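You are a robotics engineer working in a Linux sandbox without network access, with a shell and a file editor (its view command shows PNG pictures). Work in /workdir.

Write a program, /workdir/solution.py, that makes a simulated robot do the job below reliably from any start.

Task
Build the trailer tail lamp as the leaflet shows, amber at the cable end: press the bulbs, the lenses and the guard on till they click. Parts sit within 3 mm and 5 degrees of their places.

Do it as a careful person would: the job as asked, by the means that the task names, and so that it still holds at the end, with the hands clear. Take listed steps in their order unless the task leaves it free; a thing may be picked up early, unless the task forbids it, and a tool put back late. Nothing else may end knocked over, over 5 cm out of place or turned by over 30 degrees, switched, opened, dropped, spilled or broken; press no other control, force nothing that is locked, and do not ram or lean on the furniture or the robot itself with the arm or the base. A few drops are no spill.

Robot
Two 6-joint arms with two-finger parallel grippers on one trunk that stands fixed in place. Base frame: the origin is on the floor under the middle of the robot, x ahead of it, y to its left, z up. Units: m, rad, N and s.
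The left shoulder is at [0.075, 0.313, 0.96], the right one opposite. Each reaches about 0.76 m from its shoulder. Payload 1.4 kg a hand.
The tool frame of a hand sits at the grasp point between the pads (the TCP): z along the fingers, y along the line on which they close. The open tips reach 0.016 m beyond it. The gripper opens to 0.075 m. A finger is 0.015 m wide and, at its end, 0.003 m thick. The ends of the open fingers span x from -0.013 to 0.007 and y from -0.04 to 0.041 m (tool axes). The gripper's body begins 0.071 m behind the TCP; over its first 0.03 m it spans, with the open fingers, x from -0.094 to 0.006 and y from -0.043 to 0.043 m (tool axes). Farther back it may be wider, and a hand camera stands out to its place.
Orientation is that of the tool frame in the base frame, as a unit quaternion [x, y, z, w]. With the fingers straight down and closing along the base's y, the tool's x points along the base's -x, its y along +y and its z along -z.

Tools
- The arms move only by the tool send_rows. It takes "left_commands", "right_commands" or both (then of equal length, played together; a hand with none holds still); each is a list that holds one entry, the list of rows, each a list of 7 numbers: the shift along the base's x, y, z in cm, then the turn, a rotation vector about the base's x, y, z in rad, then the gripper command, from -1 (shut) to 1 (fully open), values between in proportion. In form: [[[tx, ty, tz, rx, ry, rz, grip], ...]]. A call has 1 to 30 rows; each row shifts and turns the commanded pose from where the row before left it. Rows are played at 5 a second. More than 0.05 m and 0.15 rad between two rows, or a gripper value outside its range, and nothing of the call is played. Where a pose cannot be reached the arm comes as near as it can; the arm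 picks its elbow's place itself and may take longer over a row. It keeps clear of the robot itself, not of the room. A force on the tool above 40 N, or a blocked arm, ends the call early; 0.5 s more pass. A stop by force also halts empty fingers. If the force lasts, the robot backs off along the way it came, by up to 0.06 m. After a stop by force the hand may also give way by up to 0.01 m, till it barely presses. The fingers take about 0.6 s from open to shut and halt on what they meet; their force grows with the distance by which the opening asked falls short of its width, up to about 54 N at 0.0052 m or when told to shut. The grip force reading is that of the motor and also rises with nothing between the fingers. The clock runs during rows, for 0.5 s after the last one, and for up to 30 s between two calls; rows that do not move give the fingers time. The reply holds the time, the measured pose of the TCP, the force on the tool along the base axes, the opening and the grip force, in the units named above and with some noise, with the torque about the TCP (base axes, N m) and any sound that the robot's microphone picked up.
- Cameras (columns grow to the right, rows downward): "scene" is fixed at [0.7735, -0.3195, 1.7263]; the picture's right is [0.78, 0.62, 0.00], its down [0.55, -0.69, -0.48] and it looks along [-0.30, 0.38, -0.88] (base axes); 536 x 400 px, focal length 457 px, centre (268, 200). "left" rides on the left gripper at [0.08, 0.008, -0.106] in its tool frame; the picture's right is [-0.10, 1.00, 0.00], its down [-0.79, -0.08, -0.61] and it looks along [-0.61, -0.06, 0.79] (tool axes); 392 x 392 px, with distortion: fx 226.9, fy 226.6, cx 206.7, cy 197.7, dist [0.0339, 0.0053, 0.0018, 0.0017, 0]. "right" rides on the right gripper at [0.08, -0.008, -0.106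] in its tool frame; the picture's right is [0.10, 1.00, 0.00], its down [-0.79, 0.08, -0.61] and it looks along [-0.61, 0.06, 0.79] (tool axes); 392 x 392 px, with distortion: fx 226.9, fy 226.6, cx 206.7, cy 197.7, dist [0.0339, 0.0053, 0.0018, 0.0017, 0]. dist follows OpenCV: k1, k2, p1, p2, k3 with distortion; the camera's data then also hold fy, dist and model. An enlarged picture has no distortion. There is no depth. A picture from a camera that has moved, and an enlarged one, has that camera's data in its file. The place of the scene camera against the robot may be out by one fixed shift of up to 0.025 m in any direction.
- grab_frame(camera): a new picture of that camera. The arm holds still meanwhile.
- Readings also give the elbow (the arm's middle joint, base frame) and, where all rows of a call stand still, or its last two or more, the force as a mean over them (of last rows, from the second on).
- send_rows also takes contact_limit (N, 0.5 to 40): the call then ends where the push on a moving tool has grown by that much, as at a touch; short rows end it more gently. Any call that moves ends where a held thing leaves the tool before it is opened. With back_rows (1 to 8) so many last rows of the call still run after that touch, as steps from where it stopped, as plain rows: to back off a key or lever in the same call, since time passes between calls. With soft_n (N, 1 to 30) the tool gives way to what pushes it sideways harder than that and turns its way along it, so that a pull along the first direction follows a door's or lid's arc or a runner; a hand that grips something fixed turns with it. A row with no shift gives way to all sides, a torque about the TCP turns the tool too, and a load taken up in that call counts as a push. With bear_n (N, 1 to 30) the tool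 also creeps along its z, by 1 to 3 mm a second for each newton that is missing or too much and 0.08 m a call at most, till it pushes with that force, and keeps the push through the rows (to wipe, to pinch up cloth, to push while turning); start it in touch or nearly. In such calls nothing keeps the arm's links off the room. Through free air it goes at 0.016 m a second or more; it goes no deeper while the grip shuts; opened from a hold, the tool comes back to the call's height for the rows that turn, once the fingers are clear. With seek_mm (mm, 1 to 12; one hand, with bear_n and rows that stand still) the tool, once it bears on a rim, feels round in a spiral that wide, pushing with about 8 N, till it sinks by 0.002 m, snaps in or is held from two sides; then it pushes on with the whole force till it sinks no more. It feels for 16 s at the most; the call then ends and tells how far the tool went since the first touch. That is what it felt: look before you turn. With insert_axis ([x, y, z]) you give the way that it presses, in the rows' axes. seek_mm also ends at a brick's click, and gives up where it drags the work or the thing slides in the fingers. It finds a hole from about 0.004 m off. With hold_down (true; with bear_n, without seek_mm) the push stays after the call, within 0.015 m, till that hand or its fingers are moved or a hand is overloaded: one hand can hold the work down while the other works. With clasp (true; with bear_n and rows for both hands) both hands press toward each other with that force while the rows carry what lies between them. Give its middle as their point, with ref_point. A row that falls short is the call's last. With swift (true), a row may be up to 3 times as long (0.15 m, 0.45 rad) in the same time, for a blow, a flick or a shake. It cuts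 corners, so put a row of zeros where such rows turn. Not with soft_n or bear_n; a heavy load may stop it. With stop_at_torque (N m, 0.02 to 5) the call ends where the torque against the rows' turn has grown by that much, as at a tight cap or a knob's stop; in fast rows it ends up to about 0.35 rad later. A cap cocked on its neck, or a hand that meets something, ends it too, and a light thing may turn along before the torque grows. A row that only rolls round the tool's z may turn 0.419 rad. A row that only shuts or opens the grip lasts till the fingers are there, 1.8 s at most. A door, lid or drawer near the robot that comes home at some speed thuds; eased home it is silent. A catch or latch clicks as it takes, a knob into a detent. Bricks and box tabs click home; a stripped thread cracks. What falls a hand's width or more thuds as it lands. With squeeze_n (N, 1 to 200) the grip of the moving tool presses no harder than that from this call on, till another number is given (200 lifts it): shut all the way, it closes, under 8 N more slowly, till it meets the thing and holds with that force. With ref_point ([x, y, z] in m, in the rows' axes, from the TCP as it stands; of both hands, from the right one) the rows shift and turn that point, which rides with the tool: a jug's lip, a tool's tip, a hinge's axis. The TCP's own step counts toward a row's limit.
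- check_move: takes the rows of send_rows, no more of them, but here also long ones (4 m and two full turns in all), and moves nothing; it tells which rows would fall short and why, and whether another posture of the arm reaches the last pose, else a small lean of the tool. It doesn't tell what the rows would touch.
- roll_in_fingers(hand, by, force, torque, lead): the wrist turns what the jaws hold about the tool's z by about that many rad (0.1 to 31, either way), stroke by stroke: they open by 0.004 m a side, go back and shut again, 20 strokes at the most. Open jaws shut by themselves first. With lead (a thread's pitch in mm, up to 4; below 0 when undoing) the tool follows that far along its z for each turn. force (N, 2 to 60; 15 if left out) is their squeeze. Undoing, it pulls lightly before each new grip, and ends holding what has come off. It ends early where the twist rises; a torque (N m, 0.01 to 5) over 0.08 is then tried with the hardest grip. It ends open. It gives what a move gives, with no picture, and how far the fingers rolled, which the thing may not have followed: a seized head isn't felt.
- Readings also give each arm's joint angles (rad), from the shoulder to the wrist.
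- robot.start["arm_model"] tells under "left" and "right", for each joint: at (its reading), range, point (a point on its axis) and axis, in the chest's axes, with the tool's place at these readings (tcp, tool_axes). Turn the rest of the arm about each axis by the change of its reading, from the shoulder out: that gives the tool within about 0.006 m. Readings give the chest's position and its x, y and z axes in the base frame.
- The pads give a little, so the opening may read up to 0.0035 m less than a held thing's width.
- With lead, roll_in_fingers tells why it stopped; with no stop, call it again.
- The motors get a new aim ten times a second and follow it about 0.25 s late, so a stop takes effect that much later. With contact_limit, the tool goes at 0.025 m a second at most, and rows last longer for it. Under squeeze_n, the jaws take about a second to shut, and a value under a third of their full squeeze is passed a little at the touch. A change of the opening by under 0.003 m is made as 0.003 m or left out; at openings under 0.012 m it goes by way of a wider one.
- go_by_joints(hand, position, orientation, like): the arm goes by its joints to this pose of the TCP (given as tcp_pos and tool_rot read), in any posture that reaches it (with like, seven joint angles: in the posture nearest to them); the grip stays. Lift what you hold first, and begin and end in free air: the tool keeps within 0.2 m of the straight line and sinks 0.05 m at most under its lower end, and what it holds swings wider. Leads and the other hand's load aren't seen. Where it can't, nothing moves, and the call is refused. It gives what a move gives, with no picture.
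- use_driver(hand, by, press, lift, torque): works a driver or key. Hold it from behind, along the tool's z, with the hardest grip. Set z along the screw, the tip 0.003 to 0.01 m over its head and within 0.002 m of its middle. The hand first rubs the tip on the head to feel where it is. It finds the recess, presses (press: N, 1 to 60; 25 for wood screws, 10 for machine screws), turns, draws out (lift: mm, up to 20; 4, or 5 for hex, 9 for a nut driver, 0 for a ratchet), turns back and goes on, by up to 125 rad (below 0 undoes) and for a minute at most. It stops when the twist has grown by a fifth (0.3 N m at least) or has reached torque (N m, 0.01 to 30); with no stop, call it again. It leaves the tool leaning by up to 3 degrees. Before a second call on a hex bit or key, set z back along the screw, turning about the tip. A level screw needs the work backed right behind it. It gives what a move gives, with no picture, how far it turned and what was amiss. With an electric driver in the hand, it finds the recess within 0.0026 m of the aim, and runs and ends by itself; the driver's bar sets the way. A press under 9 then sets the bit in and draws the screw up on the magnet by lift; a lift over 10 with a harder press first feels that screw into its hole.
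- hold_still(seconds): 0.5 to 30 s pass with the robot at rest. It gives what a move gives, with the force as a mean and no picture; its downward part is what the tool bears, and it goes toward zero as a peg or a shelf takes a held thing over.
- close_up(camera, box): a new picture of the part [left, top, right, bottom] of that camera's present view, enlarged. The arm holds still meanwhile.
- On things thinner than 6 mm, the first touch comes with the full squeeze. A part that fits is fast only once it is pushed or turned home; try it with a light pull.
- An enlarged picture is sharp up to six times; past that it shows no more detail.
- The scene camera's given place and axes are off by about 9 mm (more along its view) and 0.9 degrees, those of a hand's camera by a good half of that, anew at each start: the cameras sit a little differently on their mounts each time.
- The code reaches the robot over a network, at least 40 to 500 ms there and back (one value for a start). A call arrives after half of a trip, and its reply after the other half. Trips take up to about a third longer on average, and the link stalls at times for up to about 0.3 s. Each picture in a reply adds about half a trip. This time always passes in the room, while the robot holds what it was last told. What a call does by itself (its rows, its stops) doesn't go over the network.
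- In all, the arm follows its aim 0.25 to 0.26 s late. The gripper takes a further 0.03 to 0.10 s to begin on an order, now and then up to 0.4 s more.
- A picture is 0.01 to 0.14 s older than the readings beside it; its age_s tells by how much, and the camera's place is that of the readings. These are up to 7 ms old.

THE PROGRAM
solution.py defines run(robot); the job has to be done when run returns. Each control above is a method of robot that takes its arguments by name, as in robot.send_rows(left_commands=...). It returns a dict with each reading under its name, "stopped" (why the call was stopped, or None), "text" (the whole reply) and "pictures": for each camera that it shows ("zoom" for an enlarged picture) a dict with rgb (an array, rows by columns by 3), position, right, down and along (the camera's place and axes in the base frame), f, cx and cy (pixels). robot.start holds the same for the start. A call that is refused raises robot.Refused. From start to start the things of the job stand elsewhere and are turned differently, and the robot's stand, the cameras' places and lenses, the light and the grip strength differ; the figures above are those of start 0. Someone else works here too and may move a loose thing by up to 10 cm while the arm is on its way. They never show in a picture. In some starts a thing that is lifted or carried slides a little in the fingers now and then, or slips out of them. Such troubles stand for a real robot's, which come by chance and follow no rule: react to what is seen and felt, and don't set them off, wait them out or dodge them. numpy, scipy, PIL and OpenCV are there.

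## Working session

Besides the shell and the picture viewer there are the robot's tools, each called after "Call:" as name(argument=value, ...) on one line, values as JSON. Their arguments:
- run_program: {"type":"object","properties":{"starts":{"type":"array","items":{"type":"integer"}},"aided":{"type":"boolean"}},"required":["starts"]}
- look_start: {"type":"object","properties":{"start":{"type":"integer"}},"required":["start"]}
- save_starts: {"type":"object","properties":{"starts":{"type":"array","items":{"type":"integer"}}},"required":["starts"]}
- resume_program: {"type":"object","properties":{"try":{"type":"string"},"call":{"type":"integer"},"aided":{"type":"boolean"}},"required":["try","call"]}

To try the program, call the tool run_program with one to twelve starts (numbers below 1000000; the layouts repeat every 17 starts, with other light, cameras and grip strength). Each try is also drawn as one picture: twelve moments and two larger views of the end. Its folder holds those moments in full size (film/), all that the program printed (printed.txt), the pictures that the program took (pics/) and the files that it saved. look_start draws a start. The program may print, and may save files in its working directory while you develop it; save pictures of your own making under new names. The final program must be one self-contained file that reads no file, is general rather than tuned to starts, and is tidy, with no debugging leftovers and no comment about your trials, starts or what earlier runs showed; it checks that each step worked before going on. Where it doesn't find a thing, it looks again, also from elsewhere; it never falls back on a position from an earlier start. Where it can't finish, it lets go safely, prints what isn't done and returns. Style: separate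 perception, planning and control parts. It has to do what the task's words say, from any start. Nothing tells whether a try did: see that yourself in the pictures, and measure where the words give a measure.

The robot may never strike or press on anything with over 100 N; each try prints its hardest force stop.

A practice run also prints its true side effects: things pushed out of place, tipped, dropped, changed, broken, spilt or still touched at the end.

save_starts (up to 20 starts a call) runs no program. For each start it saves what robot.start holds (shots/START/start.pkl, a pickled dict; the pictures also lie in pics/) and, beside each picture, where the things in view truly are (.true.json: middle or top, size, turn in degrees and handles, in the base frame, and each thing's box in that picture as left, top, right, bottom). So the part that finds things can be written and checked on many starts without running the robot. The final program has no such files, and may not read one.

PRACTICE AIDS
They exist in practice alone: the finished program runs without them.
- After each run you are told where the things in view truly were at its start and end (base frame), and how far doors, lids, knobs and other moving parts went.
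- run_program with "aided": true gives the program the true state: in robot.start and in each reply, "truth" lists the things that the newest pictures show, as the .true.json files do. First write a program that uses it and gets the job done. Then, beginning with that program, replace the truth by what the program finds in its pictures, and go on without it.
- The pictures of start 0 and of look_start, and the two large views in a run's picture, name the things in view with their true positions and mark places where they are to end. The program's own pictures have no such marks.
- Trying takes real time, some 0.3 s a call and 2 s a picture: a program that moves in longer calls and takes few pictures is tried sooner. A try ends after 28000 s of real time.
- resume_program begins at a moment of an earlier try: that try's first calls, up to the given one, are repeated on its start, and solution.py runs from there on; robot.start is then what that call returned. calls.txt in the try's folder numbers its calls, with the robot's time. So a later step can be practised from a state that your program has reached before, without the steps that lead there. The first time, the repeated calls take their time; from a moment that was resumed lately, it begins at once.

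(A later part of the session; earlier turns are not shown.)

```bash
cd /workdir && cat src/p5a_arm.py && sed -n 1,80p src/p4b_planner.py
```

```text
# ======================================================================================================
# Control, 1: one arm
# ======================================================================================================

FINGERTIPS = [(0, 0, FINGER[0, 0])]


class Setback(Exception):
    """A step did not work; it may be tried again."""


class Blocked(Setback):
    """The hand has come down on something that was not known to be there."""


@dataclass
class Load:
    part: Thing
    hold: Hold          # as the planner takes it to be
    tcp: np.ndarray     # in the part's frame, as last seen
    firm: bool          # whether the hold is good enough to fit the part
    measured: bool = False  # whether it has been seen since it last touched anything
    refusals: int = 0   # how often it would not go in, held like this


def mosaic(robot, camera, count):
    """A camera's whole view, put together from count x count enlarged parts."""
    size = np.array(robot.start["pictures"][camera]["rgb"].shape[1::-1])
    tile = size / count + 2
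    corners = [np.array(cell) / (count - 1) * (size - tile) for cell in itertools.product(range(count), repeat=2)]
    boxes = [[int(round(v)) for v in (*corner, *corner + tile)] for corner in corners]
    return stitch([robot.close_up(camera=camera, box=box)["pictures"]["zoom"] for box in boxes])


def close_up(robot, camera, whole, centre, radius):
    """An enlarged picture of a ball about centre; whole is the camera's present view, or one taken from the same place."""
    half = np.clip(radius * whole.scale(centre), whole.size[1] / 12, whole.size[1] / 2)
    middle = np.clip(whole.project(centre), half, whole.size - half)
    return robot.close_up(camera=camera, box=[int(round(v)) for v in (*middle - half, *middle + half)])["pictures"]["zoom"]


class Arm:
    """Moves one arm to true poses, closing the loop on its readings, and takes its pictures."""
    # The joints come to rest where expected only if each has just moved one way, against its friction and its play.
    RUN_UP = 0.026      # the way down that does this for the joints that bear the weight
    SWAY = np.array([0.02, 0, 0, 0, 0.03, 0.03])     # the turns that do it for the others
    STIFFNESS = np.array([80, 80, 80, 15, 10, 10])  # of the joints, in N m per rad
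    HARDEST_PUSH = 35.0

    def __init__(self, robot, side):
        self.robot, self.side = robot, side
        self.lag = np.zeros(6)      # how far the joints stay short of their command on the way down
        self.load, self.grip, self.clicks = None, 1.0, 0
        self.read(robot.start)
        self.command = forward(side, self.q)
        self.model = ArmModel(side, inverse(self.command) @ given_pose(robot.start["pictures"][side]))

    def read(self, reply):
        """Takes in a reply's readings; the joint angles are refined by the finer reading of the TCP."""
        azimuth, shoulder, _, elbow, pitch, yaw, roll = reply[self.side + "_joint angles"]
        mirror = -1 if self.side == "left" else 1
        q = np.array([mirror * azimuth, shoulder, elbow, pitch, -mirror * (np.pi / 2 - yaw), mirror * roll])
        points, axes, tcp = skeleton(self.side, q)
        jacobian = np.r_[np.cross(axes, tcp[:3, 3] - points).T / 0.0001, axes.T / 0.0008, np.eye(6) / 0.0007]
        turn = Rotation.from_quat(reply[self.side + "_tool_rot"]).as_matrix() @ tcp[:3, :3].T
        error = np.r_[(reply[self.side + "_tcp_pos"] - tcp[:3, 3]) / 0.0001, rot_log(turn) / 0.0008, np.zeros(6)]
        self.q, self.width = q + np.linalg.lstsq(jacobian, error, rcond=None)[0], reply[self.side + "_width"]
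        self.force = np.array(reply[self.side + "_contact_force"])
        self.clicks += any(word in str(reply.get("heard")) for word in ("snap", "click"))

    @property
    def tcp(self):
        return self.model.tcp(self.q)

    @property
    def load_points(self):
        return apply(inverse(self.load.tcp), self.load.part.shape.points) if self.load else NO_LOAD

    def send(self, poses, **options):
        """Plays commanded poses, given in the frame of the readings. The rows are rounded as the robot rounds them."""
        rows, last = [], self.command
        for m in poses:
            for parts in range(int(np.divide(gap(m, last), (0.045, 0.14)).max()) + 1, 0, -1):
                shift, turn = np.round(np.divide([m[:3, 3] - last[:3, 3], rot_log(m[:3, :3] @ last[:3, :3].T)], parts), 4)
                last = pose(rot_exp(turn) @ last[:3, :3], last[:3, 3] + shift)
                rows.append(([float(v) for v in (*shift * 100, *turn, self.grip)], last))
        for first in range(0, len(rows), 30):
            batch = rows[first:first + 30]
            reply = self.robot.send_rows(**{self.side + "_commands": [[row for row, _ in batch]]}, **options)
            self.read(reply)
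            if reply["stopped"] or "out of reach" in reply["text"]:
                self.command = forward(self.side, self.q)
                raise Setback(f"the {self.side} arm was stopped: {reply['stopped'] or 'out of reach'}")
            self.command = batch[-1][1]

    def drive(self, postures):
        """Goes through postures, a row for each, and gives the arm time to come to rest."""
        if not np.isfinite(postures).all():
            raise Setback(f"the {self.side} arm does not reach that far")
        poses = forward(self.side, np.clip(postures, JOINT_LOW + 0.002, JOINT_HIGH - 0.002))
        self.send([*poses, *[poses[-1]] * 3])

    def follow(self, waypoints):
        """Goes through joint waypoints, easing in and out."""
        corners = np.array([self.q, *waypoints])
        lengths = np.r_[0, np.cumsum(joint_distance(corners[1:], corners[:-1]) + 1e-6)]
        t = np.linspace(0, 1, int(lengths[-1] / 0.1) + 3)[1:]
        marks = lengths[-1] * (0.5 * t + 0.25 * (1 - np.cos(np.pi * t)))
        path = np.array([np.interp(marks, lengths, joint) for joint in corners.T]).T
        self.drive(np.r_[path + np.outer(1 - t, self.lag) + np.outer(t, self.SWAY),
                         corners[-1] + np.outer((1, 0.7, 0.4, 0.15, 0), self.SWAY)])
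        self.lag = np.clip(corners[-1] - self.q, -0.06, 0.06)

    def glide(self, tcp, *heights, step=0.004):
        """Goes from height to height on the way up from a working pose."""
        marks = [np.linspace(a, b, int(abs(b - a) / step) + 2)[1:] for a, b in zip(heights, heights[1:])]
        self.drive(self.model.joints(lifted(self.model, tcp, np.concatenate([heights[:1], *marks]))) + self.lag)

    def miss(self, tcp, points):
        """How far points that ride with the hand are from where they would be at this pose: sideways, and above."""
        errors = apply(self.tcp, points) - apply(tcp, points)
        return np.hypot(*errors.T[:2]).max(), errors[:, 2].mean()

    def settle(self, tcp, height, points, tolerance):
        """Comes down to a height above a working pose, again and again, till the points are in their places."""
        goal = lifted(self.model, tcp, height)
        way = self.model.joints(lifted(self.model, tcp, height + self.RUN_UP * np.r_[0.5, 1, np.linspace(1, 0, 8)]))
        reach = flat_distance(goal[:3, 3], ARM_FOOT[self.side])
        way = way[-1] + (way - way[-1]) * np.interp(reach, (0.42, 0.6), (1, 2))     # friction grows with the load
        sway = np.where(way[1] - way[-1] < -0.005, -self.SWAY, self.SWAY)
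        sway[1] = min(0, way[-1, 1] - way[1, 1] - 0.05)     # near full stretch the shoulder hardly turns on the way down
        way += np.outer((0.5, 1, 1, 0.75, 0.5, 0.25, 0, 0, 0, 0), sway)
        lag, before = self.lag, np.inf
        for attempt, gain in enumerate((1.0, 0.7, 0.6, 0.5, 0.5, 0.5, 0.5, 0.5, 0.5, 0.5)):
            self.drive(way + self.lag)
            sideways, above = self.miss(goal, points)
            if max(sideways, abs(above) / 3) < tolerance * max(1, attempt / 3):
                return
            if above > max(0.006, 0.7 * before) and self.force[2] > 8:
                self.lag = lag
                self.glide(tcp, height, RISE)
                raise Blocked(f"something is in the way of the {self.side} hand")
            self.lag, before = np.clip(self.lag - gain * (self.q - way[-1]), -0.1, 0.1), abs(above)
        raise Setback(f"the {self.side} hand does not come to rest where it should")

    def lower(self, tcp, start, end, points, drift=np.inf):
        """Goes down from one height to another, and on till the points are there, are borne, or drift off sideways."""
        self.glide(tcp, start, end, step=0.003)
        goal, depth = lifted(self.model, tcp, end), end
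        for _ in range(3):
            sideways, above = self.miss(goal, points)
            if not 0.001 < above < 0.016 or sideways > drift or depth < end - 0.008:
                break
            self.glide(tcp, depth, depth - min(above, 0.005), step=0.002)
            depth -= min(above, 0.005)
        return self.miss(goal, points)

    def shares(self, point):
        """How far each joint has to be sent beyond its place for each newton with which a point of the hand is to push.

        A command that just went deeper would also push sideways.
        """
        joints, axes, read = skeleton(self.side, self.q)
        return np.cross(axes, apply(read, point) - joints) / self.STIFFNESS[:, None]

    def drag(self, tcp, shift):
        """Bears lightly on what is under the fingertips, and goes by shift."""
        way = self.model.joints(shifted(tcp, np.outer(np.r_[0, 0, 0, np.linspace(0, 1, 8)], shift)))
        self.drive(way + self.lag - self.shares(FINGERTIPS[0]) @ (3 * UP))

    def push(self, tcp, point):
        """Pushes straight down with a point that rides with the hand, ever harder till there is a click; then eases off."""
        start, clicks, force, shares = backward(self.side, self.command), self.clicks, np.zeros(3), self.shares(point)
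        while self.clicks == clicks and np.linalg.norm(self.force) < self.HARDEST_PUSH and force[2] > -40:
            drift = apply(self.tcp, point) - apply(tcp, point)
            if drift[2] < -0.012 or np.hypot(*drift[:2]) > 0.007:
                break
            force -= np.r_[np.clip(400 * drift[:2], -1, 1), 2.5]
            self.drive([start + shares @ force])
        self.drive(start + np.outer(np.linspace(1, 0, 6), shares @ force))

    def relax(self):
        """Takes the command back to where the arm is."""
        self.drive([self.q + self.lag])

    def open(self, width):
        self.grip = float(np.clip(2 * width / FULL_OPENING - 1, -1, 1))
        self.send([self.command])

    def shut(self, squeeze):
        self.grip = -1.0
        self.send([self.command], squeeze_n=squeeze)

    def as_view(self, picture):
        blinds = [solid.placed(inverse(self.model.mount)) for solid in hand_solids(self.width)]
        return View(picture, self.model, self.q, blinds)

    def view(self):
        return self.as_view(self.robot.grab_frame(camera=self.side)["pictures"][self.side])

    def fine_view(self):
        return self.as_view(mosaic(self.robot, self.side, 2))

    def close_view(self, centre, radius):
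        whole = self.as_view(self.robot.start["pictures"][self.side])
        if radius * whole.scale(centre) > whole.size[1] / 2:
            return self.fine_view()
        return self.as_view(close_up(self.robot, self.side, whole, centre, radius))


# ======================================================================================================
# Planning, 2: how each part is held, and how it gets to its seat
# ======================================================================================================

@dataclass(frozen=True, eq=False)
class Hold:
    tcp: np.ndarray     # in the part's frame
    width: float        # of the part between the pads
    opening: float      # of the jaws, as they come and go
    cost: float = 0.0


def hold(span, height, tilt, along, depth, cost=0.0, lean=np.eye(3)):
    """The hold in which the part's axis, at this height, lies at (along, 0, depth) in the tool frame."""
    tcp = pose(lean @ hand_rot(0, np.radians(tilt)), UP * height) @ pose(at=(-along, 0, -depth))
    return Hold(tcp, *span, cost + min(0.6, 0.2 * ((tilt - 15) / 30) ** 2))


def tip_middle(tilt):
    """Where across the pads to take a thing, so that a leaning hand's lower corner does not reach far below it."""
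    return np.interp(tilt, (-30, 0, 30), (-0.007, -0.002, 0.002))


def presses(top, lean=np.eye(3)):
    return [hold((0, 0), top, tilt, 0.005 if tilt < 10 else 0.0065, 0.016, 0.015 * tilt, lean) for tilt in (8, 18, 30, 42)]


def around_cap(globe_hold, slack):
    """A hold on a bulb's globe, widened and centred so that the fingers also pass by its cap."""
    cap = np.concatenate([ring(np.interp(z, *np.transpose(Bulb.CAP)[::-1]), z, 16)[:, :3]
                          for z in np.linspace(Bulb.FOOT, Bulb.NECK, 12)])
    x, y, z = apply(inverse(globe_hold.tcp), cap).T
    beside = (z < FINGER[0, 0]) & (x < FINGER_FRONT) & (x > np.interp(-z, -FINGER[:, 0], FINGER[:, 1]))
    low, high = y[beside].min(initial=-Bulb.RADIUS), y[beside].max(initial=Bulb.RADIUS)
    return Hold(globe_hold.tcp @ pose(at=(0, (low + high) / 2, 0)), high - low, high - low + slack,
                globe_hold.cost + min(1.5, 150 * (high - low - 2 * Bulb.RADIUS)))


def bulb_holds():
    """Holds on the globe. The steep ones take a lying bulb at one lean of the hand and stand it up at the other.

    The shallow ones are for a bulb that sits low in a well.
    """
    holds = [hold((0.024, 0.034), 0, tilt, -0.004 if tilt > 0 else 0, 0.011, 0.03 * abs(skew) + 0.4 * (tilt < -20),
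                  rot_x(np.radians(skew)))
             for tilt in (-35, -31, -27, -12, 0, 15, 30, 45, 50, 55, 62) for skew in (-22, -11, 0, 11, 22)]
    shallow = [hold((0.024, 0.034), 0, 0, -0.003, 0.013, 3, rot_y(np.radians(lean)) @ rot_z(azimuth))
               for lean, count in ((0, 1), (20, 6), (35, 10)) for azimuth in circle(count)]
    return [each for each in holds + shallow if around_cap(each, 0).width < 0.028]


def lying_bulb_holds():
    """Holds for a bulb that lies in a tight place: askew or from end to end, at the pads' edge, with little slack."""
    for tilt, along in itertools.product((-30, -20, -10, 5, 25, 45), (-0.008, -0.003, 0.003)):
        sine, cosine = np.sin(np.radians(tilt)), np.cos(np.radians(tilt))
        depth = FINGER[0, 0] - (0.0085 - max((FINGER_FRONT - along) * sine, (FINGER[0, 1] - along) * sine)) / cosine
        for azimuth, (slack, price) in itertools.product(circle(32), ((0.01, 0), (0.006, 0.8))) if depth < 0.0135 else ():
            cost = price + 0.5 * (along != -0.003) + 1.7 * abs(np.sin(azimuth))
            yield around_cap(hold((0, 0), 0, tilt, along, depth, cost, rot_y(Bulb.LEAN) @ rot_z(azimuth)), slack)


ACROSS = rot_z(np.pi / 2)
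TILTS = (-35, -28, -20, -10, 0, 12, 22, 32, 42, 50, 56)
SIDEWAYS = (-150, -135, -120, -90, -65, 65, 90, 120, 135, 150, 180)
# The guard is taken by its middle crossbar, with the fingers midway between its rails; less deep if it lies on a lens.
GUARD_HOLDS = ((-10, -0.0066, 0.0105, 0), (0, -0.006, 0.0095, 0), (10, -0.004, 0.011, 0), (20, -0.0024, 0.012, 0.1),
               (30, -0.001, 0.012, 0.5), (35, 0, 0.0118, 0.6), (40, 0.001, 0.0115, 0.7), (45, 0.0021, 0.0108, 0.8),
               (50, 0.0033, 0.01, 0.9), (54, 0.0039, 0.009, 1), (58, 0.0045, 0.0078, 1.1), (0, -0.004, 0.016, 3))
# A lens that is too far for any hold is drawn nearer by its top; the hand reaches farthest when it lies on its side.
# The finger hooks over the top's far edge. Where it falls short of that, it lies flat on the top, and partly slides.
DRAGS = [Hold(pose(hand_rot(0, np.radians(tilt)) @ rot_z(roll * np.pi / 2), (beyond, 0, Lens.HEIGHT))
              @ pose(at=(0.003, 0.003 * roll, -FINGER[0, 0])), 0, 0, 0.04 * (tilt - 55) + 400 * (0.026 - beyond))
         for tilt, beyond in (*itertools.product((55, 62, 68, 72, 76), (0.026, 0.022)), (84, 0.012), (84, 0)) for roll in (-1, 1)]


@dataclass(frozen=True, eq=False)
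class Method:
    """How a kind of part is fitted. Heights are those of its origin in the housing's frame."""
```

```bash
cd /workdir && sed -n 80,344p src/p4b_planner.py; cat src/p3c_parts.py
```

```text
    """How a kind of part is fitted. Heights are those of its origin in the housing's frame."""
    seat: float
    release: float      # where it is let go
    entry: float        # where it is lined up, just clear of its seat's rim
    squeeze: float
    holds: list
    spare_holds: list   # only good for laying it down elsewhere
    presses: list       # the shut fingers on its top
    turns: np.ndarray   # about its own axis, that make no difference


METHODS = {
    REFLECTOR: Method(0.018, 0.029, 0.039, 20, [hold((0.046, 0.059), 0.0185, tilt, tip_middle(tilt), 0.01) for tilt in TILTS],
                      [hold((0.046, 0.059), 0.011, tilt, -0.002, 0.01) for tilt in SIDEWAYS], [], circle(72)),
    BULB: Method(Housing.BULB_SEAT, 0.054, 0.065, 15, bulb_holds(), list(lying_bulb_holds()), presses(Bulb.RADIUS), circle(72)),
    LENS: Method(0.022, 0.025, 0.045, 25,
                 [hold((0.056, 0.07), 0.026, tilt, tip_middle(tilt) / 2, 0.007) for tilt in TILTS]
                 + [hold((0.054, 0.07), 0.036, 59, -0.004, 0.008, 1)],
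                 [hold((0.056, 0.07), 0.02, tilt, -0.002, 0.007) for tilt in SIDEWAYS], presses(Lens.HEIGHT), circle(72)),
    GUARD: Method(0.018, 0.021, 0.038, 40, [hold((0.006, 0.024), 0.057, *place, lean=ACROSS) for place in GUARD_HOLDS],
                  [], presses(Guard.HEIGHT, ACROSS), circle(2))}


@dataclass
class Move:
    """A way for one arm to meet a part: the part's pose, turned about its own axis to suit, and the hold."""
    cost: float
    side: str
    part: np.ndarray
    hold: Hold

    @property
    def tcp(self):
        return self.part @ self.hold.tcp


def cheapest(moves):
    return min((move for move in moves if move.cost < np.inf), key=lambda move: move.cost, default=None)


class Planner:
    RELAY = 2.5     # the cost of setting a part down and taking it anew

    def __init__(self, bench, models):
        self.bench, self.models = bench, models
        self.failures = []      # hand poses that did not work

    def relief(self, but=()):
        return Relief(self.bench.bulk(but) + ([] if self.bench.stock(LEAFLET) else self.leaflet_room()))

    def behind_housing(self):
        """The housing's frame, turned so that y runs away from the robot."""
        housing = self.bench.housing.pose
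        return housing @ pose(rot_z(0 if housing[:2, 1] @ housing[:2, 3] > 0 else np.pi))

    def leaflet_room(self):
        """The places behind the housing in which the leaflet may stand, for as long as it has not been seen."""
        places = self.behind_housing() @ pose(at=[(x, y, 0) for x in (-0.2, 0, 0.2) for y in (0.15, 0.25)])
        seen = np.reshape([thing.middle for thing in self.bench.loose], (-1, 3))
        return [LEAFLET.solids[0].placed(m) for m in places if (LEAFLET.solids[0].distance(apply(inverse(m), seen)) > 0.04).all()]

    def penalty(self, side, tcp):
        """What it costs to use an arm that is not calibrated, or hand poses like those that have failed."""
        cost = 0.0 if self.models[side].ready else 3.0
        for failed_side, failed in self.failures:
            distance, angle = gap(tcp, failed)
            cost = cost + (failed_side == side) * (distance < 0.04) * np.maximum(0, 1.2 - 2 * angle)
        return cost

    def options(self, side, relief, method, holds, poses):
        """For each pose of a part (all lying alike) and each hold: the least cost, and the part's pose turned to suit."""
        turns = pose(rot_z(method.turns))
        grips = turns @ np.array([each.tcp for each in holds])[:, None]
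        widths = np.array([each.opening for each in holds])
        first = poses[0] @ grips
        lowest = apply(first, finger_points(widths[:, None], (0.016,)))[..., 2].min(-1)
        h, t = np.nonzero((lowest > BENCH_Z + 0.002) & (first[..., 2, 2] < -0.3) & (np.abs(first[..., 2, 1]) < 0.45))
        table = np.full((len(poses), *grips.shape[:2]), np.inf)
        for row, m in zip(table, poses):
            tcp = m @ grips[h, t]
            row[h, t] = working_cost(relief, self.models[side], tcp, widths[h]) + 2 * np.abs(tcp[:, 2, 1]) + self.penalty(side, tcp)
        return table.min(2), poses[:, None] @ turns[table.argmin(2)]

    def transfers(self, relief, method, poses, seat):
        """For each arm, pose of the part and hold: the cost of taking it and putting it straight on its seat."""
        costs = {}
        for side in SIDES:
            put = self.options(side, relief, method, method.holds, seat[None])[0][0]
            useful = np.nonzero(put < np.inf)[0]
            costs[side] = np.full((len(poses), len(put)), np.inf)
            if len(useful):
                holds = [method.holds[k] for k in useful]
                costs[side][:, useful] = (self.options(side, relief, method, holds, poses)[0]
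                                          + put[useful] + [each.cost for each in holds])
        return costs

    def free_spots(self, relief, count=14):
        """Free places among the things, spread evenly, from the one nearest to the housing on."""
        centre = self.bench.housing.pose[:3, 3]
        points = centre + np.array([*itertools.product(*[np.arange(-0.45, 0.45, 0.02)] * 2, [0.0])])
        points = points[(self.bench.beyond_ground(points) < -0.01) & (relief.headroom(points[:, None], 0.06) > -0.001)]
        away = np.linalg.norm(points - centre, axis=1)
        spots = []
        while len(points) and len(spots) < count:
            spots.append(points[away.argmin()])
            apart = np.linalg.norm(points - spots[-1], axis=1) > 0.08
            points, away = points[apart], away[apart]
        return spots

    def relays(self, relief, part, seat):
        """Ways to lay a part down, as stacks of poses that lie alike, each with the cost of going on to its seat."""
        method, spots = METHODS[part.shape], self.free_spots(relief)
        if part.shape is BULB:
            ways = [BULB.rests[1::2]]
        else:
            ways = [part.shape.rests] + ([part.shape.falls[1][::3]] if part.pose[2, 2] < -0.5 else [])
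        for rests in ways if spots and part.shape is not GUARD else []:
            poses = (pose(at=spots)[:, None] @ np.array(rests)).reshape(-1, 4, 4)
            onward = np.min([costs.min(1) for costs in self.transfers(relief, method, poses, seat).values()], axis=0)
            onward += self.RELAY + 2 * gap(poses, seat)[0]
            if (onward < np.inf).any():
                yield poses[onward < np.inf], onward[onward < np.inf]

    def fetch(self, parts, seat):
        """The part that is easiest to bring to a seat, and the move that takes it; None if there is none."""
        if not parts:
            return None
        method, choices = METHODS[parts[0].shape], []
        reliefs = [self.relief(but=[part]) for part in parts]
        for part, relief in zip(parts, reliefs):
            for side, costs in self.transfers(relief, method, part.pose[None], seat).items():
                choices.append((costs.min(), part, relief, side, method.holds[costs.argmin()]))
        if min(choice[0] for choice in choices) > self.RELAY + 2:
            relays = list(self.relays(self.relief(), parts[0], seat))
            for (part, relief), side in itertools.product(zip(parts, reliefs), SIDES):
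                holds = method.holds + method.spare_holds
                take = self.options(side, relief, method, holds, part.pose[None])[0][0] + [each.cost for each in holds]
                easiest = [k for k in np.argsort(take)[:8] if take[k] < np.inf]
                holds = [holds[k] for k in easiest]
                for poses, onward in relays if holds else []:
                    costs = (self.options(side, relief, method, holds, poses)[0] + onward[:, None]).min(0) + take[easiest]
                    choices.append((costs.min(), part, relief, side, holds[costs.argmin()]))
        cost, part, relief, side, chosen = min(choices, key=lambda choice: choice[0])
        if cost == np.inf:
            return None
        turned_part = self.options(side, relief, method, [chosen], part.pose[None])[1][0, 0]
        return part, Move(cost, side, turned_part, chosen)

    def drag(self, lenses):
        """A far lens, the move that sets shut fingers on it, and the shift that draws it nearer; None if there is none."""
        choices = []
        for lens, side, swerve in itertools.product(lenses, SIDES, (0, -0.5, 0.5)):
            way = (ARM_FOOT[side] - lens.middle) * (1, 1, 0)
            if np.linalg.norm(way) < 0.68 or lens.pose[2, 2] < 0.9:
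                continue
            relief, shift = self.relief(but=[lens]), rot_z(swerve) @ unit(way) * 0.06
            if relief.headroom(lens.pose[:3, 3] + np.outer((0.5, 1), shift), Lens.RADIUS + 0.006) > -0.001:
                for m, each in itertools.product(pose(rot_z(heading(-way) + np.linspace(-0.6, 0.6, 7)), lens.pose[:3, 3]), DRAGS):
                    tcp = shifted(m @ each.tcp, np.outer((0, 0.5, 1), shift))
                    cost = working_cost(relief, self.models[side], tcp, np.zeros(3)).max() + self.penalty(side, tcp[0])
                    choices.append((lens, Move(cost + each.cost + abs(swerve), side, m, each), shift))
        return min((choice for choice in choices if choice[1].cost < np.inf), key=lambda choice: choice[1].cost, default=None)

    def meet(self, part, holds, but=()):
        """The easiest move that meets a part in one of these holds; None if there is none."""
        relief, moves = self.relief(but=[part, *but]), []
        for side in SIDES:
            costs, poses = self.options(side, relief, METHODS[part.shape], holds, part.pose[None])
            moves += [Move(cost + each.cost, side, m, each) for cost, m, each in zip(costs[0], poses[0], holds)]
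        return cheapest(moves)

    def take(self, part, but=()):
        return self.meet(part, METHODS[part.shape].holds + METHODS[part.shape].spare_holds, but)

    def remove(self, parts):
        """The first of these parts that can be taken in any hold, and the move that takes it; None if there is none."""
        return next(((part, move) for part in parts for move in [self.take(part)] if move), None)

    def clear_away(self, parts):
        """A neighbour that keeps the hands from one of the parts, and the move that takes it; None if there is none."""
        return self.remove(other for part in parts if self.take(part) is None
                           for other in self.bench.parts_near(part.middle, 0.1) if other not in parts and self.take(part, but=[other]))

    def put(self, side, part, held, seat):
        """The move that puts a held part on its seat. If need be, the fingers may come to touch what is round it."""
        costs, poses = self.options(side, self.relief(), METHODS[part.shape], [held], shifted(seat, np.outer((0, 0.0035), UP)))
        costs = costs[:, 0] + (0, 1.5)
        return Move(costs.min(), side, pose(poses[costs.argmin(), 0, :3, :3], seat[:3, 3]), held)

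    def lay_down(self, side, part, held, seat):
        """The move that lays a held part where it is best taken anew; None if there is none."""
        method, relief, moves = METHODS[part.shape], self.relief(), []
        for poses, onward in self.relays(relief, part, seat):
            costs, turned_poses = self.options(side, relief, method, [held], poses)
            costs = costs[:, 0] + onward
            moves.append(Move(costs.min(), side, turned_poses[costs.argmin(), 0], held))
        return cheapest(moves)

    def set_aside(self, side, part, held):
        """The move that lets a held part go just over the bench, as nearly at rest as the hold allows; None if there is none."""
        relief, points = self.relief(), part.shape.points
        poses = pose(hand_rot(circle(36)[:, None], np.radians(TILTS)).reshape(-1, 3, 3) @ held.tcp[:3, :3].T)
        lowest = apply(poses, points)[..., 2].min(1)
        drop = np.maximum(0, lowest + 0.003 - finger_ends(poses @ held.tcp, held.opening)[..., 2].min(1))
        lean = np.abs(np.arccos(np.clip(poses[:, 2, 2], -1, 1)) - np.arccos(part.shape.rests[-1][2, 2]))
        moves = []
        for spot in [*self.free_spots(relief), part.pose[:3, 3]]:
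            placed = shifted(poses, (*spot[:2], BENCH_Z) + np.outer(drop - lowest, UP))
            costs = working_cost(relief, self.models[side], placed @ held.tcp, np.full(len(poses), held.opening))
            for margin, price in ((0.004, np.inf), (0.012, 4), (0.03, 2), (0.05, 1)):
                costs[relief.headroom(apply(placed, points), margin) < -0.001] += price
            costs += 10 * lean + 300 * drop + self.penalty(side, placed @ held.tcp)
            costs += 200 * np.maximum(0, self.bench.beyond_ground(apply(placed, points)).max(1) - 0.03)
            moves.append(Move(costs.min(), side, placed[costs.argmin()], held))
        return cheapest(moves)

    def press(self, part):
        """The move that sets shut fingers on a part's top; None if there is none."""
        return self.meet(part, METHODS[part.shape].presses)

    def chances(self, shapes):
        """How likely it is that a missing thing of one of these shapes is at each point of the search grid."""
        bench, chances = self.bench, 0
        for shape in shapes:
            hints, spread = [thing.middle for thing in bench.lost if thing.shape is shape], 0.07
            if not hints and shape in (LEAFLET, GUARD, BLOCK, BULB):
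                hints = [apply(self.behind_housing(), (0, {LEAFLET: 0.25, GUARD: 0.11}.get(shape, -0.11), 0))]
                spread = 0.1
            elif not hints:
                hints, spread = [thing.middle for thing in [bench.housing, *bench.stock(shape)]], 0.13
            prior = np.exp(-np.linalg.norm(SEARCH_GRID[:, None] - hints, axis=2).min(1) / spread)
            chances = chances + prior / prior.sum()
        free = Relief(bench.solids(but=bench.stock(GUARD))).headroom(SEARCH_GRID[:, None], 0.01) > -0.03
        return chances * free * 0.1 ** bench.looks

    def viewpoint(self, points, weights, sides=SIDES, used=()):
        """The arm and the posture that see most of some weighted points, unlike the camera places already used.

        Also the middle of what is looked at. None if there is no such posture.
        """
        near = np.linalg.norm(points[:, None] - points, axis=2) < 0.11
        near = near[(near @ weights).argmax()]
        middle, relief, choices = np.average(points[near], 0, weights[near]), self.relief(), []
        for side in sides:
            model = self.models[side]
            for q in viewpoints(relief, model, middle, np.array([0.26, 0.32, 0.38, 0.45])):
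                camera = model.camera(q)
                worth = weights @ clearness(camera, points, [solid.placed(model.foot) for solid in TRUNK[:1]])
                worth *= 0.5 ** sum(np.linalg.norm(camera[:3, 3] - eye) < 0.1 for eye in used)
                choices.append((worth * (1 if model.ready else 0.2), side, q))
        return (*max(choices, key=lambda choice: choice[0])[1:], middle) if choices else None

    def sighting_postures(self, side, start, count):
        """Postures, as unlike as can be, from which the housing is seen; in the order of a short tour from start."""
        relief, model = self.relief(), self.models[side]
        points = apply(self.bench.housing.pose, [(x, 0, 0.03) for x in (-0.07, 0, 0.07)])
        pool = np.concatenate([viewpoints(relief, model, point, np.array([0.2, 0.24, 0.28])) for point in points])
        chosen = [start]
        for _ in range(min(count, len(pool))):
            apart = np.linalg.norm((pool[:, None] - chosen) * (1.5, 1.2, 1, 1, 1, 0.7), axis=2).min(1)
            chosen.append(pool[apart.argmax()])
        tour = [chosen.pop(0)]
        while chosen:
            tour.append(chosen.pop(np.linalg.norm(np.array(chosen) - tour[-1], axis=1).argmin()))
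        return tour[1:]

def lying(height, tilt, count):
    """The poses of a round part on its side, with its origin at this height."""
    return pose(rot_z(circle(count)) @ rot_y(-tilt), UP * height)


def upside_down(height):
    return pose(rot_y(np.pi), [UP * height])


class Reflector(Shape):
    """Its origin is in the middle of its foot."""
    name, middle, size = "reflector", (0, 0, 0.011), 0.026
    RADIUS, HEIGHT = 0.023, 0.022
    least_quality = 0.5
    solids = [Solid.round([(RADIUS, 0), (RADIUS, HEIGHT)])]
    plans = [Rim(0.022, HEIGHT), Plan.spot(RADIUS, 0.016, METAL)]
    falls = (upside_down(HEIGHT), lying(RADIUS, np.pi / 2, 24))

    def outline(self, eye):
        hole, rim, foot = ring(0.0114, 0.001, 24), ring(self.RADIUS, self.HEIGHT, 48), ring(self.RADIUS, 0, 32)
        sides = silhouette([(self.RADIUS, 0), (self.RADIUS, self.HEIGHT)], eye, 0.002)
        sides = sides[(np.abs(sides[:, 5]) > 0.9) & (abs(unit(eye)[2]) < 0.55)]
        if eye[2] < 0:
            return np.r_[foot, hole, facing(rim, eye), sides]
        if eye[2] < self.HEIGHT + 0.003:
            return np.r_[facing(foot, eye), facing(rim, eye), sides]
        through = hole[:, :3] + (eye - hole[:, :3]) * self.HEIGHT / eye[2]
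        return np.r_[rim, ring(0.0211, self.HEIGHT, 48), facing(foot, eye), hole[np.hypot(*through.T[:2]) < 0.02], sides]


class Lens(Shape):
    """Its origin is in the middle of its foot."""
    name, middle, size = "lens", (0, 0, 0.023), 0.036
    RADIUS, HEIGHT = 0.028, 0.046
    PROFILE = [(0.028, 0), (0.028, 0.0296), (0.0269, 0.0344), (0.0238, 0.0402), (0.0179, 0.046)]
    contrast = 0.015
    solids = [Solid.round(PROFILE)]
    plans = [Plan.spot(0.03, 0.024, colour) for colour in (ORANGE, PAPER)]
    falls = (upside_down(HEIGHT), lying(RADIUS, np.pi / 2, 24))

    def outline(self, eye):
        end = ring(*self.PROFILE[-1], 32) if eye[2] > self.HEIGHT else facing(ring(*self.PROFILE[0], 32), eye)
        return np.r_[silhouette(self.PROFILE, eye, 0.002), end]

    def edge_doubt(self, points):
        return 0.0003


class Bulb(Shape):
    """Its origin is in the middle of its globe; z runs from the cap to the crown."""
    name, middle, size = "bulb", (0, 0, 0), 0.029
    RADIUS, FOOT, NECK, LEAN = 0.012, -0.028, -0.0108, np.radians(79)
    CAP = [(0.0035, FOOT), (0.00725, -0.0249), (0.00725, NECK)]
    GLOBE = [(0.00725, NECK), (0.0114, -0.0032), (0.012, 0.001), (0.0112, 0.0063), (0.008, 0.0103), (0.004, 0.012)]
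    height_doubt, least_quality, feet = 0.0005, 0.62, ((0, 0, FOOT),)
    solids = [Solid.round(CAP), Solid.round(GLOBE)]
    plans = [Plan.spot(0.012, 0.021, colour) for colour in (ORANGE, PAPER)]
    rests = (pose(at=UP * (Block.HOLE_FLOOR - FOOT)), *lying(RADIUS, LEAN, 24))
    falls = (lying(RADIUS, np.radians(112), 24), lying(RADIUS, np.radians(135), 24))    # with the cap up on an edge
    # How it may sit in a well, in the frame of its seat: upright, leaning in the socket's mouth, or lying across it.
    in_well = (pose(at=[UP * 0.0025]), *(pose(rot_z(circle(16))) @ pose(rot_y(np.radians(lean)), (out, 0, 0.003))
                                         for lean, out in ((20, 0.007), (35, 0.012), (65, 0.013))))

    def outline(self, eye):
        """The cap is also seen through the glass."""
        globe, collar = silhouette(self.GLOBE, eye, 0.001), facing(ring(*self.CAP[-1], 32), eye, 0.3)
        return np.r_[unhidden(globe[globe[:, 2] > self.NECK + 0.001], self.solids[:1], eye),
                     silhouette(self.CAP, eye, 0.0008), unhidden(collar, self.solids[1:], eye)]

    def edge_doubt(self, points):
        return 0.0004 * (points[:, 2] > self.NECK + 0.0005)


class Guard(Shape):
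    """Its origin is on the bench under its middle; x runs along it."""
    name, middle, size = "guard", (0, 0, 0.057), 0.16
    HEIGHT, UNDERSIDE, END, CHAMFER = 0.062, 0.0522, 0.146, 0.0008
    feet = ((-END, 0, 0), (END, 0, 0))
    yaws, guesses, least_quality = circle(120)[:60], 4, 0.66
    perches = [pose(rot_z(np.linspace(-0.12, 0.12, 9)) @ rot_y(pitch), UP * height)
               for height, pitch in ((0.016, 0), (0.03, 0), (0.01, -0.065), (0.01, 0.065), (0.016, -0.11), (0.016, 0.11))]
    solids = ([Solid.box((x - 0.0025, x + 0.0025), (-0.022, 0.022), (0, 0.062)) for x in (-0.146, 0.146)]
              + [Solid.box((-0.146, 0.146), (s * 0.019, s * 0.022), (0.054, 0.062)) for s in (-1, 1)]
              + [Solid.box((x - 0.003, x + 0.003), (-0.019, 0.019), (0.054, 0.062)) for x in (-0.068, 0, 0.068)])
    bulk = [Solid.box((x, x + 0.033), (-0.022, 0.022), (0, 0.062)) for x in np.linspace(-0.1485, 0.1155, 9)]
    plans = [Plan((0.16, 0.036), HEIGHT - 0.003, 0.0025,
                  [((-0.146, 0.146), (y - 0.002, y + 0.002), METAL) for y in (-0.0205, 0.0205)]
                  + [((x - 0.003, x + 0.003), (-0.022, 0.022), METAL) for x in (-0.146, -0.068, 0, 0.068, 0.146)])]

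    def bar_edges(self, middle, half, eye_across, eye_height):
        """Where a bar shows edges, across it and in height: at both sides of its top, and below if it is seen askew."""
        side, slant = np.copysign(1, eye_across - middle), abs(eye_across - middle) / max(eye_height - self.HEIGHT, 1e-6)
        inset, drop = (self.CHAMFER, 0) if slant > 1 else (0, self.CHAMFER)
        edges = [(middle + side * half, self.HEIGHT - self.CHAMFER), (middle - side * (half - inset), self.HEIGHT - drop)]
        return edges + [(middle + side * (half - inset), self.UNDERSIDE + drop)] * int(slant > 0.25)

    def outline(self, eye):
        edges = [line((-0.143, y, z), (0.143, y, z), 30)
                 for middle in (-0.0205, 0.0205) for y, z in self.bar_edges(middle, 0.0016, *eye[1:])]
        edges += [line((x, -0.019, z), (x, 0.019, z), 8)
                  for middle in (-0.068, 0, 0.068) for x, z in self.bar_edges(middle, 0.003, *eye[::2])]
        for middle in (-self.END, self.END):
            near = middle + 0.0026 * np.sign(eye[0] - middle)
            edges += [line((x, -0.022, z), (x, 0.022, z), 8) for x, z in self.bar_edges(middle, 0.003, *eye[::2])[:2]]
            edges += [line((near, y, 0), (near, y, self.UNDERSIDE), 12) for y in (-0.022, 0.022)]
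            edges.append(line((near, -0.022, 0), (near, 0.022, 0), 12))
        return unhidden(np.concatenate(edges), self.solids, eye)


HOUSING, BLOCK, LEAFLET = Housing(), Block(), Leaflet()
REFLECTOR, LENS, BULB, GUARD = Reflector(), Lens(), Bulb(), Guard()
```

```bash
cd /workdir && cat dev/trace.py build.sh dev/tr.sh; W=170 dev/tr.sh 050_start113 195 215; cat runs/050_start113/printed.txt | tail -40 | cut -c1-250
```

```text
# ---------------------------------------------------------------- development tracing
import pickle as _pickle, time as _time
np.set_printoptions(precision=3, suppress=True, linewidth=200)
_LOG = []; _S = {}; _T0 = _time.time()
class _Budget(Exception): pass
def _mm(v): return np.round(np.asarray(v, float) * 1000, 1)
def _say(*a):
    open('trace.txt', 'a').write('%4d ' % _S['robot'].n + ' '.join(map(str, a)) + '\n')
class _Spy:
    def __init__(s, r): s.r = r; s.start = r.start; s.Refused = r.Refused; s.n = 0; s.truth = r.start.get('truth'); s.last = r.start
    def __getattr__(s, name):
        f = getattr(s.r, name)
        def call(**kw):
            if s.n > 1800 or _time.time() - _T0 > 9000: raise _Budget()
            r = f(**kw); s.n += 1; s.last = r if 'time_s' in r else s.last
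            if 'truth' in r: s.truth = r['truth']
            odd = [l[:260] for l in r['text'].splitlines() if not l.startswith(('left_', 'right_', 'chest', 'time_s', 'truth', 'stops so far', 'right joints allow', 'left joints allow')) and l.strip()]
            if odd and (name == 'send_rows' or 'heard' in r): _say('      TEXT', odd[:4])
            return r
        return call
def _wrap(cls, name, before=None, after=None):
    f = getattr(cls, name)
    def g(*a, **k):
        if before: before(*a, **k)
        r = f(*a, **k)
        if after: after(r, *a, **k)
        return r
    setattr(cls, name, g)
def _desc(mv):
    return mv and '%s cost %.1f tilt %d az %d at %s w %.0f' % (mv.side, mv.cost, np.degrees(np.arcsin(-mv.tcp[2, 0])), np.degrees(heading(-mv.tcp[:3, 0])), _mm(mv.part[:3, 3]).round(), mv.hold.width * 1000)
def _things(b): return ' '.join('%s%s%.2f(%d,%d)' % (t.shape.name[:3], t.colour[:1], t.quality, *(t.pose[:2, 3] * 1000)) for t in b.loose)
_best_fit = best_fit
def best_fit(view, shape, starts, reach, spread, solids=(), finest=0.001, favour=0.0, jaws=None):
    fit = _best_fit(view, shape, starts, reach, spread, solids, finest, favour, jaws)
    if not view.arm and not _S.get('quiet'):
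        _say('    scene guard %.2f' % fit.support, _mm(fit.pose[:3, 3] - starts[1][:3, 3]))
        _LOG.append(dict(call=_S['robot'].n, cam='scene', eye=view.pose, shape='guard', starts=starts, fit=fit.pose, support=fit.support, blinds=[], held=False, things=[(t.shape.name, t.pose) for t in _S['scout'].bench.things()], robot=[(s.points, s.planes) for s in _S['scout'].robot_solids()]))
    elif not _S.get('quiet'):
        m = starts[len(starts) // 2]
        _say('    fit', shape.name, 'sup %.2f q %.2f' % (fit.support, fit.quality), _mm(fit.pose[:3, 3] - m[:3, 3]), _mm(rot_log(fit.pose[:3, :3] @ m[:3, :3].T)).round(), 'creep %.1f' % (1000 * gap(view.given, forward(view.arm.side, _S['scout'].arms[view.arm.side].q) @ view.arm.given_mount)[0]))
        _LOG.append(dict(call=_S['robot'].n, cam=view.arm.side, eye=view.pose, q=view.q, shape=shape.name, starts=starts, reach=reach, spread=spread, finest=finest, favour=favour, fit=fit.pose, support=fit.support, quality=fit.quality,
                         blinds=[(s.points, s.planes) for s in view.blinds], things=[(t.shape.name, t.pose) for t in _S['scout'].bench.things()], truth=_S['robot'].truth,
                         held=_S['scout'].arms[view.arm.side].load is not None, tcp=_S['scout'].arms[view.arm.side].tcp))
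    return fit
def _quiet(f):
    def g(*a, **k):
        _S['quiet'] = 1; t = _time.process_time()
        try: return f(*a, **k)
        finally: _S['quiet'] = 0; _S['cpu'] = _time.process_time() - t
    return g
_find_housing = _quiet(find_housing); Bench.search = _quiet(Bench.search)
def find_housing(view, *a):
    fit = _find_housing(view, *a)
    _say('  find_housing', fit and ('%.2f' % fit.quality, _mm(fit.pose[:3, 3]), round(np.degrees(heading(fit.pose[:3, 0])), 1)), 'cpu %.0f' % _S['cpu'])
    return fit
def _searched(r, b, view, centre, radius, solids):
    _say('  search', _mm(centre).round(), _things(b), '| miss', [a.name + c for a, c in b.missing()], 'cpu %.0f' % _S['cpu'])
    _LOG.append(dict(call=_S['robot'].n, search=centre, cam=view.arm.side if view.arm else 'scene', eye=view.pose, blinds=[(s.points, s.planes) for s in view.blinds], things=[(t.shape.name, t.pose) for t in b.things()], truth=_S['robot'].truth))
_wrap(Bench, 'search', after=_searched)
_wrap(Scout, 'calibrate', lambda s, a: _say('CALIBRATE', a.side), lambda r, s, a: _say('  model', a.model.agreeing(), len(a.model.sightings), _mm(a.model.x).round()))
_wrap(Scout, 'look_in_hand', after=lambda r, s, a: _say('    in hand', _mm(untwist(inverse(a.load.hold.tcp) @ a.load.tcp))))
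_wrap(Fitter, 'fit', lambda s, shape, c, x: _say('=== FIT', shape.name, c, x, 't=%d' % _S['robot'].last['time_s']))
_wrap(Fitter, 'recover', lambda s, e: _say('!!! SETBACK', e))
_wrap(Bench, 'lose', lambda s, p, refuted=False: _say('!!! LOST', p.shape.name, _mm(p.pose[:3, 3])))
_wrap(Fitter, 'take_back', lambda s, m: _say('!!! TAKE BACK'))
_wrap(Fitter, 'inspect', after=lambda r, s, seat: _say('  inspect', r))
_wrap(Planner, 'fetch', after=lambda r, *a: _say(' FETCH', r and _desc(r[1])))
_wrap(Planner, 'drag', after=lambda r, *a: _say(' DRAG', r and (_desc(r[1]), _mm(r[2]))))
_wrap(Planner, 'clear_away', after=lambda r, *a: _say(' CLEAR', r and (r[0].shape.name, _desc(r[1]))))
_wrap(Planner, 'put', after=lambda r, *a: _say(' PUT', _desc(r)))
_wrap(Planner, 'lay_down', after=lambda r, *a: _say(' LAY', _desc(r)))
_wrap(Planner, 'set_aside', after=lambda r, *a: _say(' ASIDE', _desc(r)))
_wrap(Planner, 'press', after=lambda r, *a: _say(' PRESS', _desc(r)))
_wrap(Arm, 'shut', after=lambda r, a, s: _say('    shut', _mm(a.width)))
def _missed(r, a, tcp, points): _S.setdefault('miss', []).append('%.1f/%.1f' % (r[0] * 1000, r[1] * 1000) + ('(%.0f,%.0f,%.0fN)' % tuple(a.force) if np.linalg.norm(a.force) > 6 else ''))
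_wrap(Arm, 'miss', after=_missed)
_say0 = _say
def _say(*a):
    if _S.get('miss'): _say0('    miss', *_S.pop('miss'))
    _say0(*a)
_wrap(Arm, 'lower', lambda *a: _S.setdefault('miss', []).append('v'))
_wrap(Arm, 'settle', after=lambda *a: _S['miss'].append('|'))
_wrap(Scout, '__init__', after=lambda r, s, robot: _S.update(scout=s))
_read = Arm.read
def _rd(a, r):
    _read(a, r)
    if _S.get('pushing'): _S['pushing'][1].append('%s(%.0f,%.0f,%.0f)' % (','.join('%.1f' % v for v in _mm(apply(a.tcp, _S['pushing'][0][1]) - apply(*_S['pushing'][0]))), *a.force))
Arm.read = _rd
_wrap(Arm, 'push', lambda a, tcp, p: _S.update(pushing=((tcp, p), [])), lambda r, *a: _say('    push', *_S.pop('pushing')[1]))
import os as _os, io as _io, base64 as _b64, zlib as _zlib
_NAMED = {k: v for k, v in globals().items() if isinstance(v, Shape) or isinstance(v, type) and v.__module__ == Shape.__module__}
class _P(_pickle.Pickler):
    def persistent_id(s, o): return 'robot' if o is _S['robot'] else next((k for k, v in _NAMED.items() if v is o), None)
class _U(_pickle.Unpickler):
    def persistent_load(s, k): return _S['robot'] if k == 'robot' else _NAMED[k]
def _checkpoint(fitter, *a):
    _os.makedirs('ck', exist_ok=True); f = _io.BytesIO(); r = _S['robot']
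    start = dict(r.start, pictures={k: dict(p, rgb=0 * p['rgb']) for k, p in r.start['pictures'].items()})
    _P(f).dump((fitter, start, r.n)); open('ck/%d' % r.n, 'wb').write(_b64.b64encode(_zlib.compress(f.getvalue())))
for _n in ('fetch', 'deliver', 'press', 'inspect', 'take_back'): _wrap(Fitter, _n, _checkpoint)
_CK = None
def _resume(robot):
    fitter, robot.start, robot.n = _U(_io.BytesIO(_zlib.decompress(_b64.b64decode(_CK)))).load(); _S['scout'] = fitter.scout
    for k, v in vars(Fitter(fitter.scout)).items(): vars(fitter).setdefault(k, v)
    vars(fitter.scout).setdefault('overlooked', None)
    vars(fitter.scout).setdefault('scene_pose', _SCENE if '_SCENE' in globals() else None)
    to_do = [(shape, colour, x) for shape, parts in STEPS for colour, x in parts][len(fitter.bench.fitted) - (fitter.placed is not None):][:_PARTS]
    while to_do and fitter.fit(*to_do[0]): to_do.pop(0)
    persist(fitter.finish); print('left', len(to_do))
_run = run
def run(robot):
    _S['robot'] = _Spy(robot)
    try: (_resume if _CK else _run)(_S['robot'])
    except _Budget: print('BUDGET')
    finally:
        _say('END t=%d cpu=%d' % (_S['robot'].last['time_s'], _time.process_time())); _pickle.dump(_LOG, open('log.pkl', 'wb'))
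#!/bin/bash
# build.sh [final | RUN CALL [PARTS]]
cd /workdir; cat src/p*.py > solution.py; [ "$1" = final ] || cat dev/trace.py >> solution.py
[ -n "$2" ] && printf '_CK = "%s"; _PARTS = %s\n' "$(cat runs/$1/ck/$2)" ${3:-99} >> solution.py
python3 -c "import solution" && wc -l solution.py
#!/bin/bash
# tr.sh run from to : compact trace
awk -v a=${2:-0} -v b=${3:-99999} '$1>=a && $1<=b' /workdir/runs/$1/trace.txt | sed -E 's/ +/ /g; s/np.float64//; s/array//; s/ creep [0-9.]+//; s/\[ /[/g; s/\. / /g; s/\.\]/]/g; s/(search \[[^]]*\]).*\| miss/\1 miss/' | grep -v "TEXT ..stops so far[^,]*, the hardest at [0-9]* N..$" | uniq | cut -c1-${W:-170}
 197 miss 0.3/-1.1 0.5/-1.3 0.4/-1.3 0.4/-0.1 0.4/-0.1
 197 fit housing sup 0.64 q 0.21 [0.4 1.3 1.6] [6 -18 -3]
 198 fit reflector sup 0.93 q 0.87 [-0.8 -0.2 1.3] [-5 2 -0]
 198 inspect True
 198 === FIT bulb amber -0.102 t=457
 198 FETCH right cost 4.0 tilt -19 az -2 at [206 -294 752] w 24
 201 fit bulb sup 0.89 q 0.82 [-0.5 0.2 0.1] [0 -7 15]
 204 miss 1.3/0.7 0.7/0.3 |
 204 fit bulb sup 0.76 q 0.78 [-0.3 0.2 0.6] [-0 -10 -4]
 204 fit bulb sup 0.41 q 0.48 [-1 0.8 -0.6] [3 -1 416]
 204 fit bulb sup 0.41 q 0.48 [-1 0.9 -0.7] [2 1 -633]
 204 fit bulb sup 0.37 q 0.45 [-1.3 0.3 -1.8] [-0 1 -17]
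 204 fit bulb sup 0.26 q 0.38 [-0.7 -0 -0.7] [2 -1 14]
 204 fit bulb sup 0.39 q 0.49 [-1.1 -0.1 -1 ] [-2 -0 -232]
 207 miss v 0.6/0.4 0.6/0.4
 207 shut 23.0
 208 TEXT ['heard: crash', 'stopped in row 15 (right hand): the held thing left the tool; the commanded pose is now the measured one']
 208 !!! SETBACK the right arm was stopped: stopped in row 15 (right hand): the held thing left the tool; the commanded pose is now the measured one
 208 !!! LOST bulb [224.6 -294.4 802.2]
 215 search [254 -283 760] miss ['bulbamber'] cpu 17
Setback: the right arm was stopped: stopped in row 15 (right hand): the held thing left the tool; the commanded pose is now the measured one
Setback: no bulb for this place can be taken
Setback: no bulb for this place can be taken
Setback: no bulb for this place can be taken
Setback: no bulb for this place can be taken
Setback: no bulb for this place can be taken
Setback: no bulb for this place can be taken
Setback: no bulb for this place can be taken
Setback: no bulb for this place can be taken
Setback: no bulb for this place can be taken
Setback: no bulb for this place can be taken
Not done: amber bulb, clear bulb, clear bulb, clear bulb, amber lens, red lens, red lens, clear lens, guard
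```

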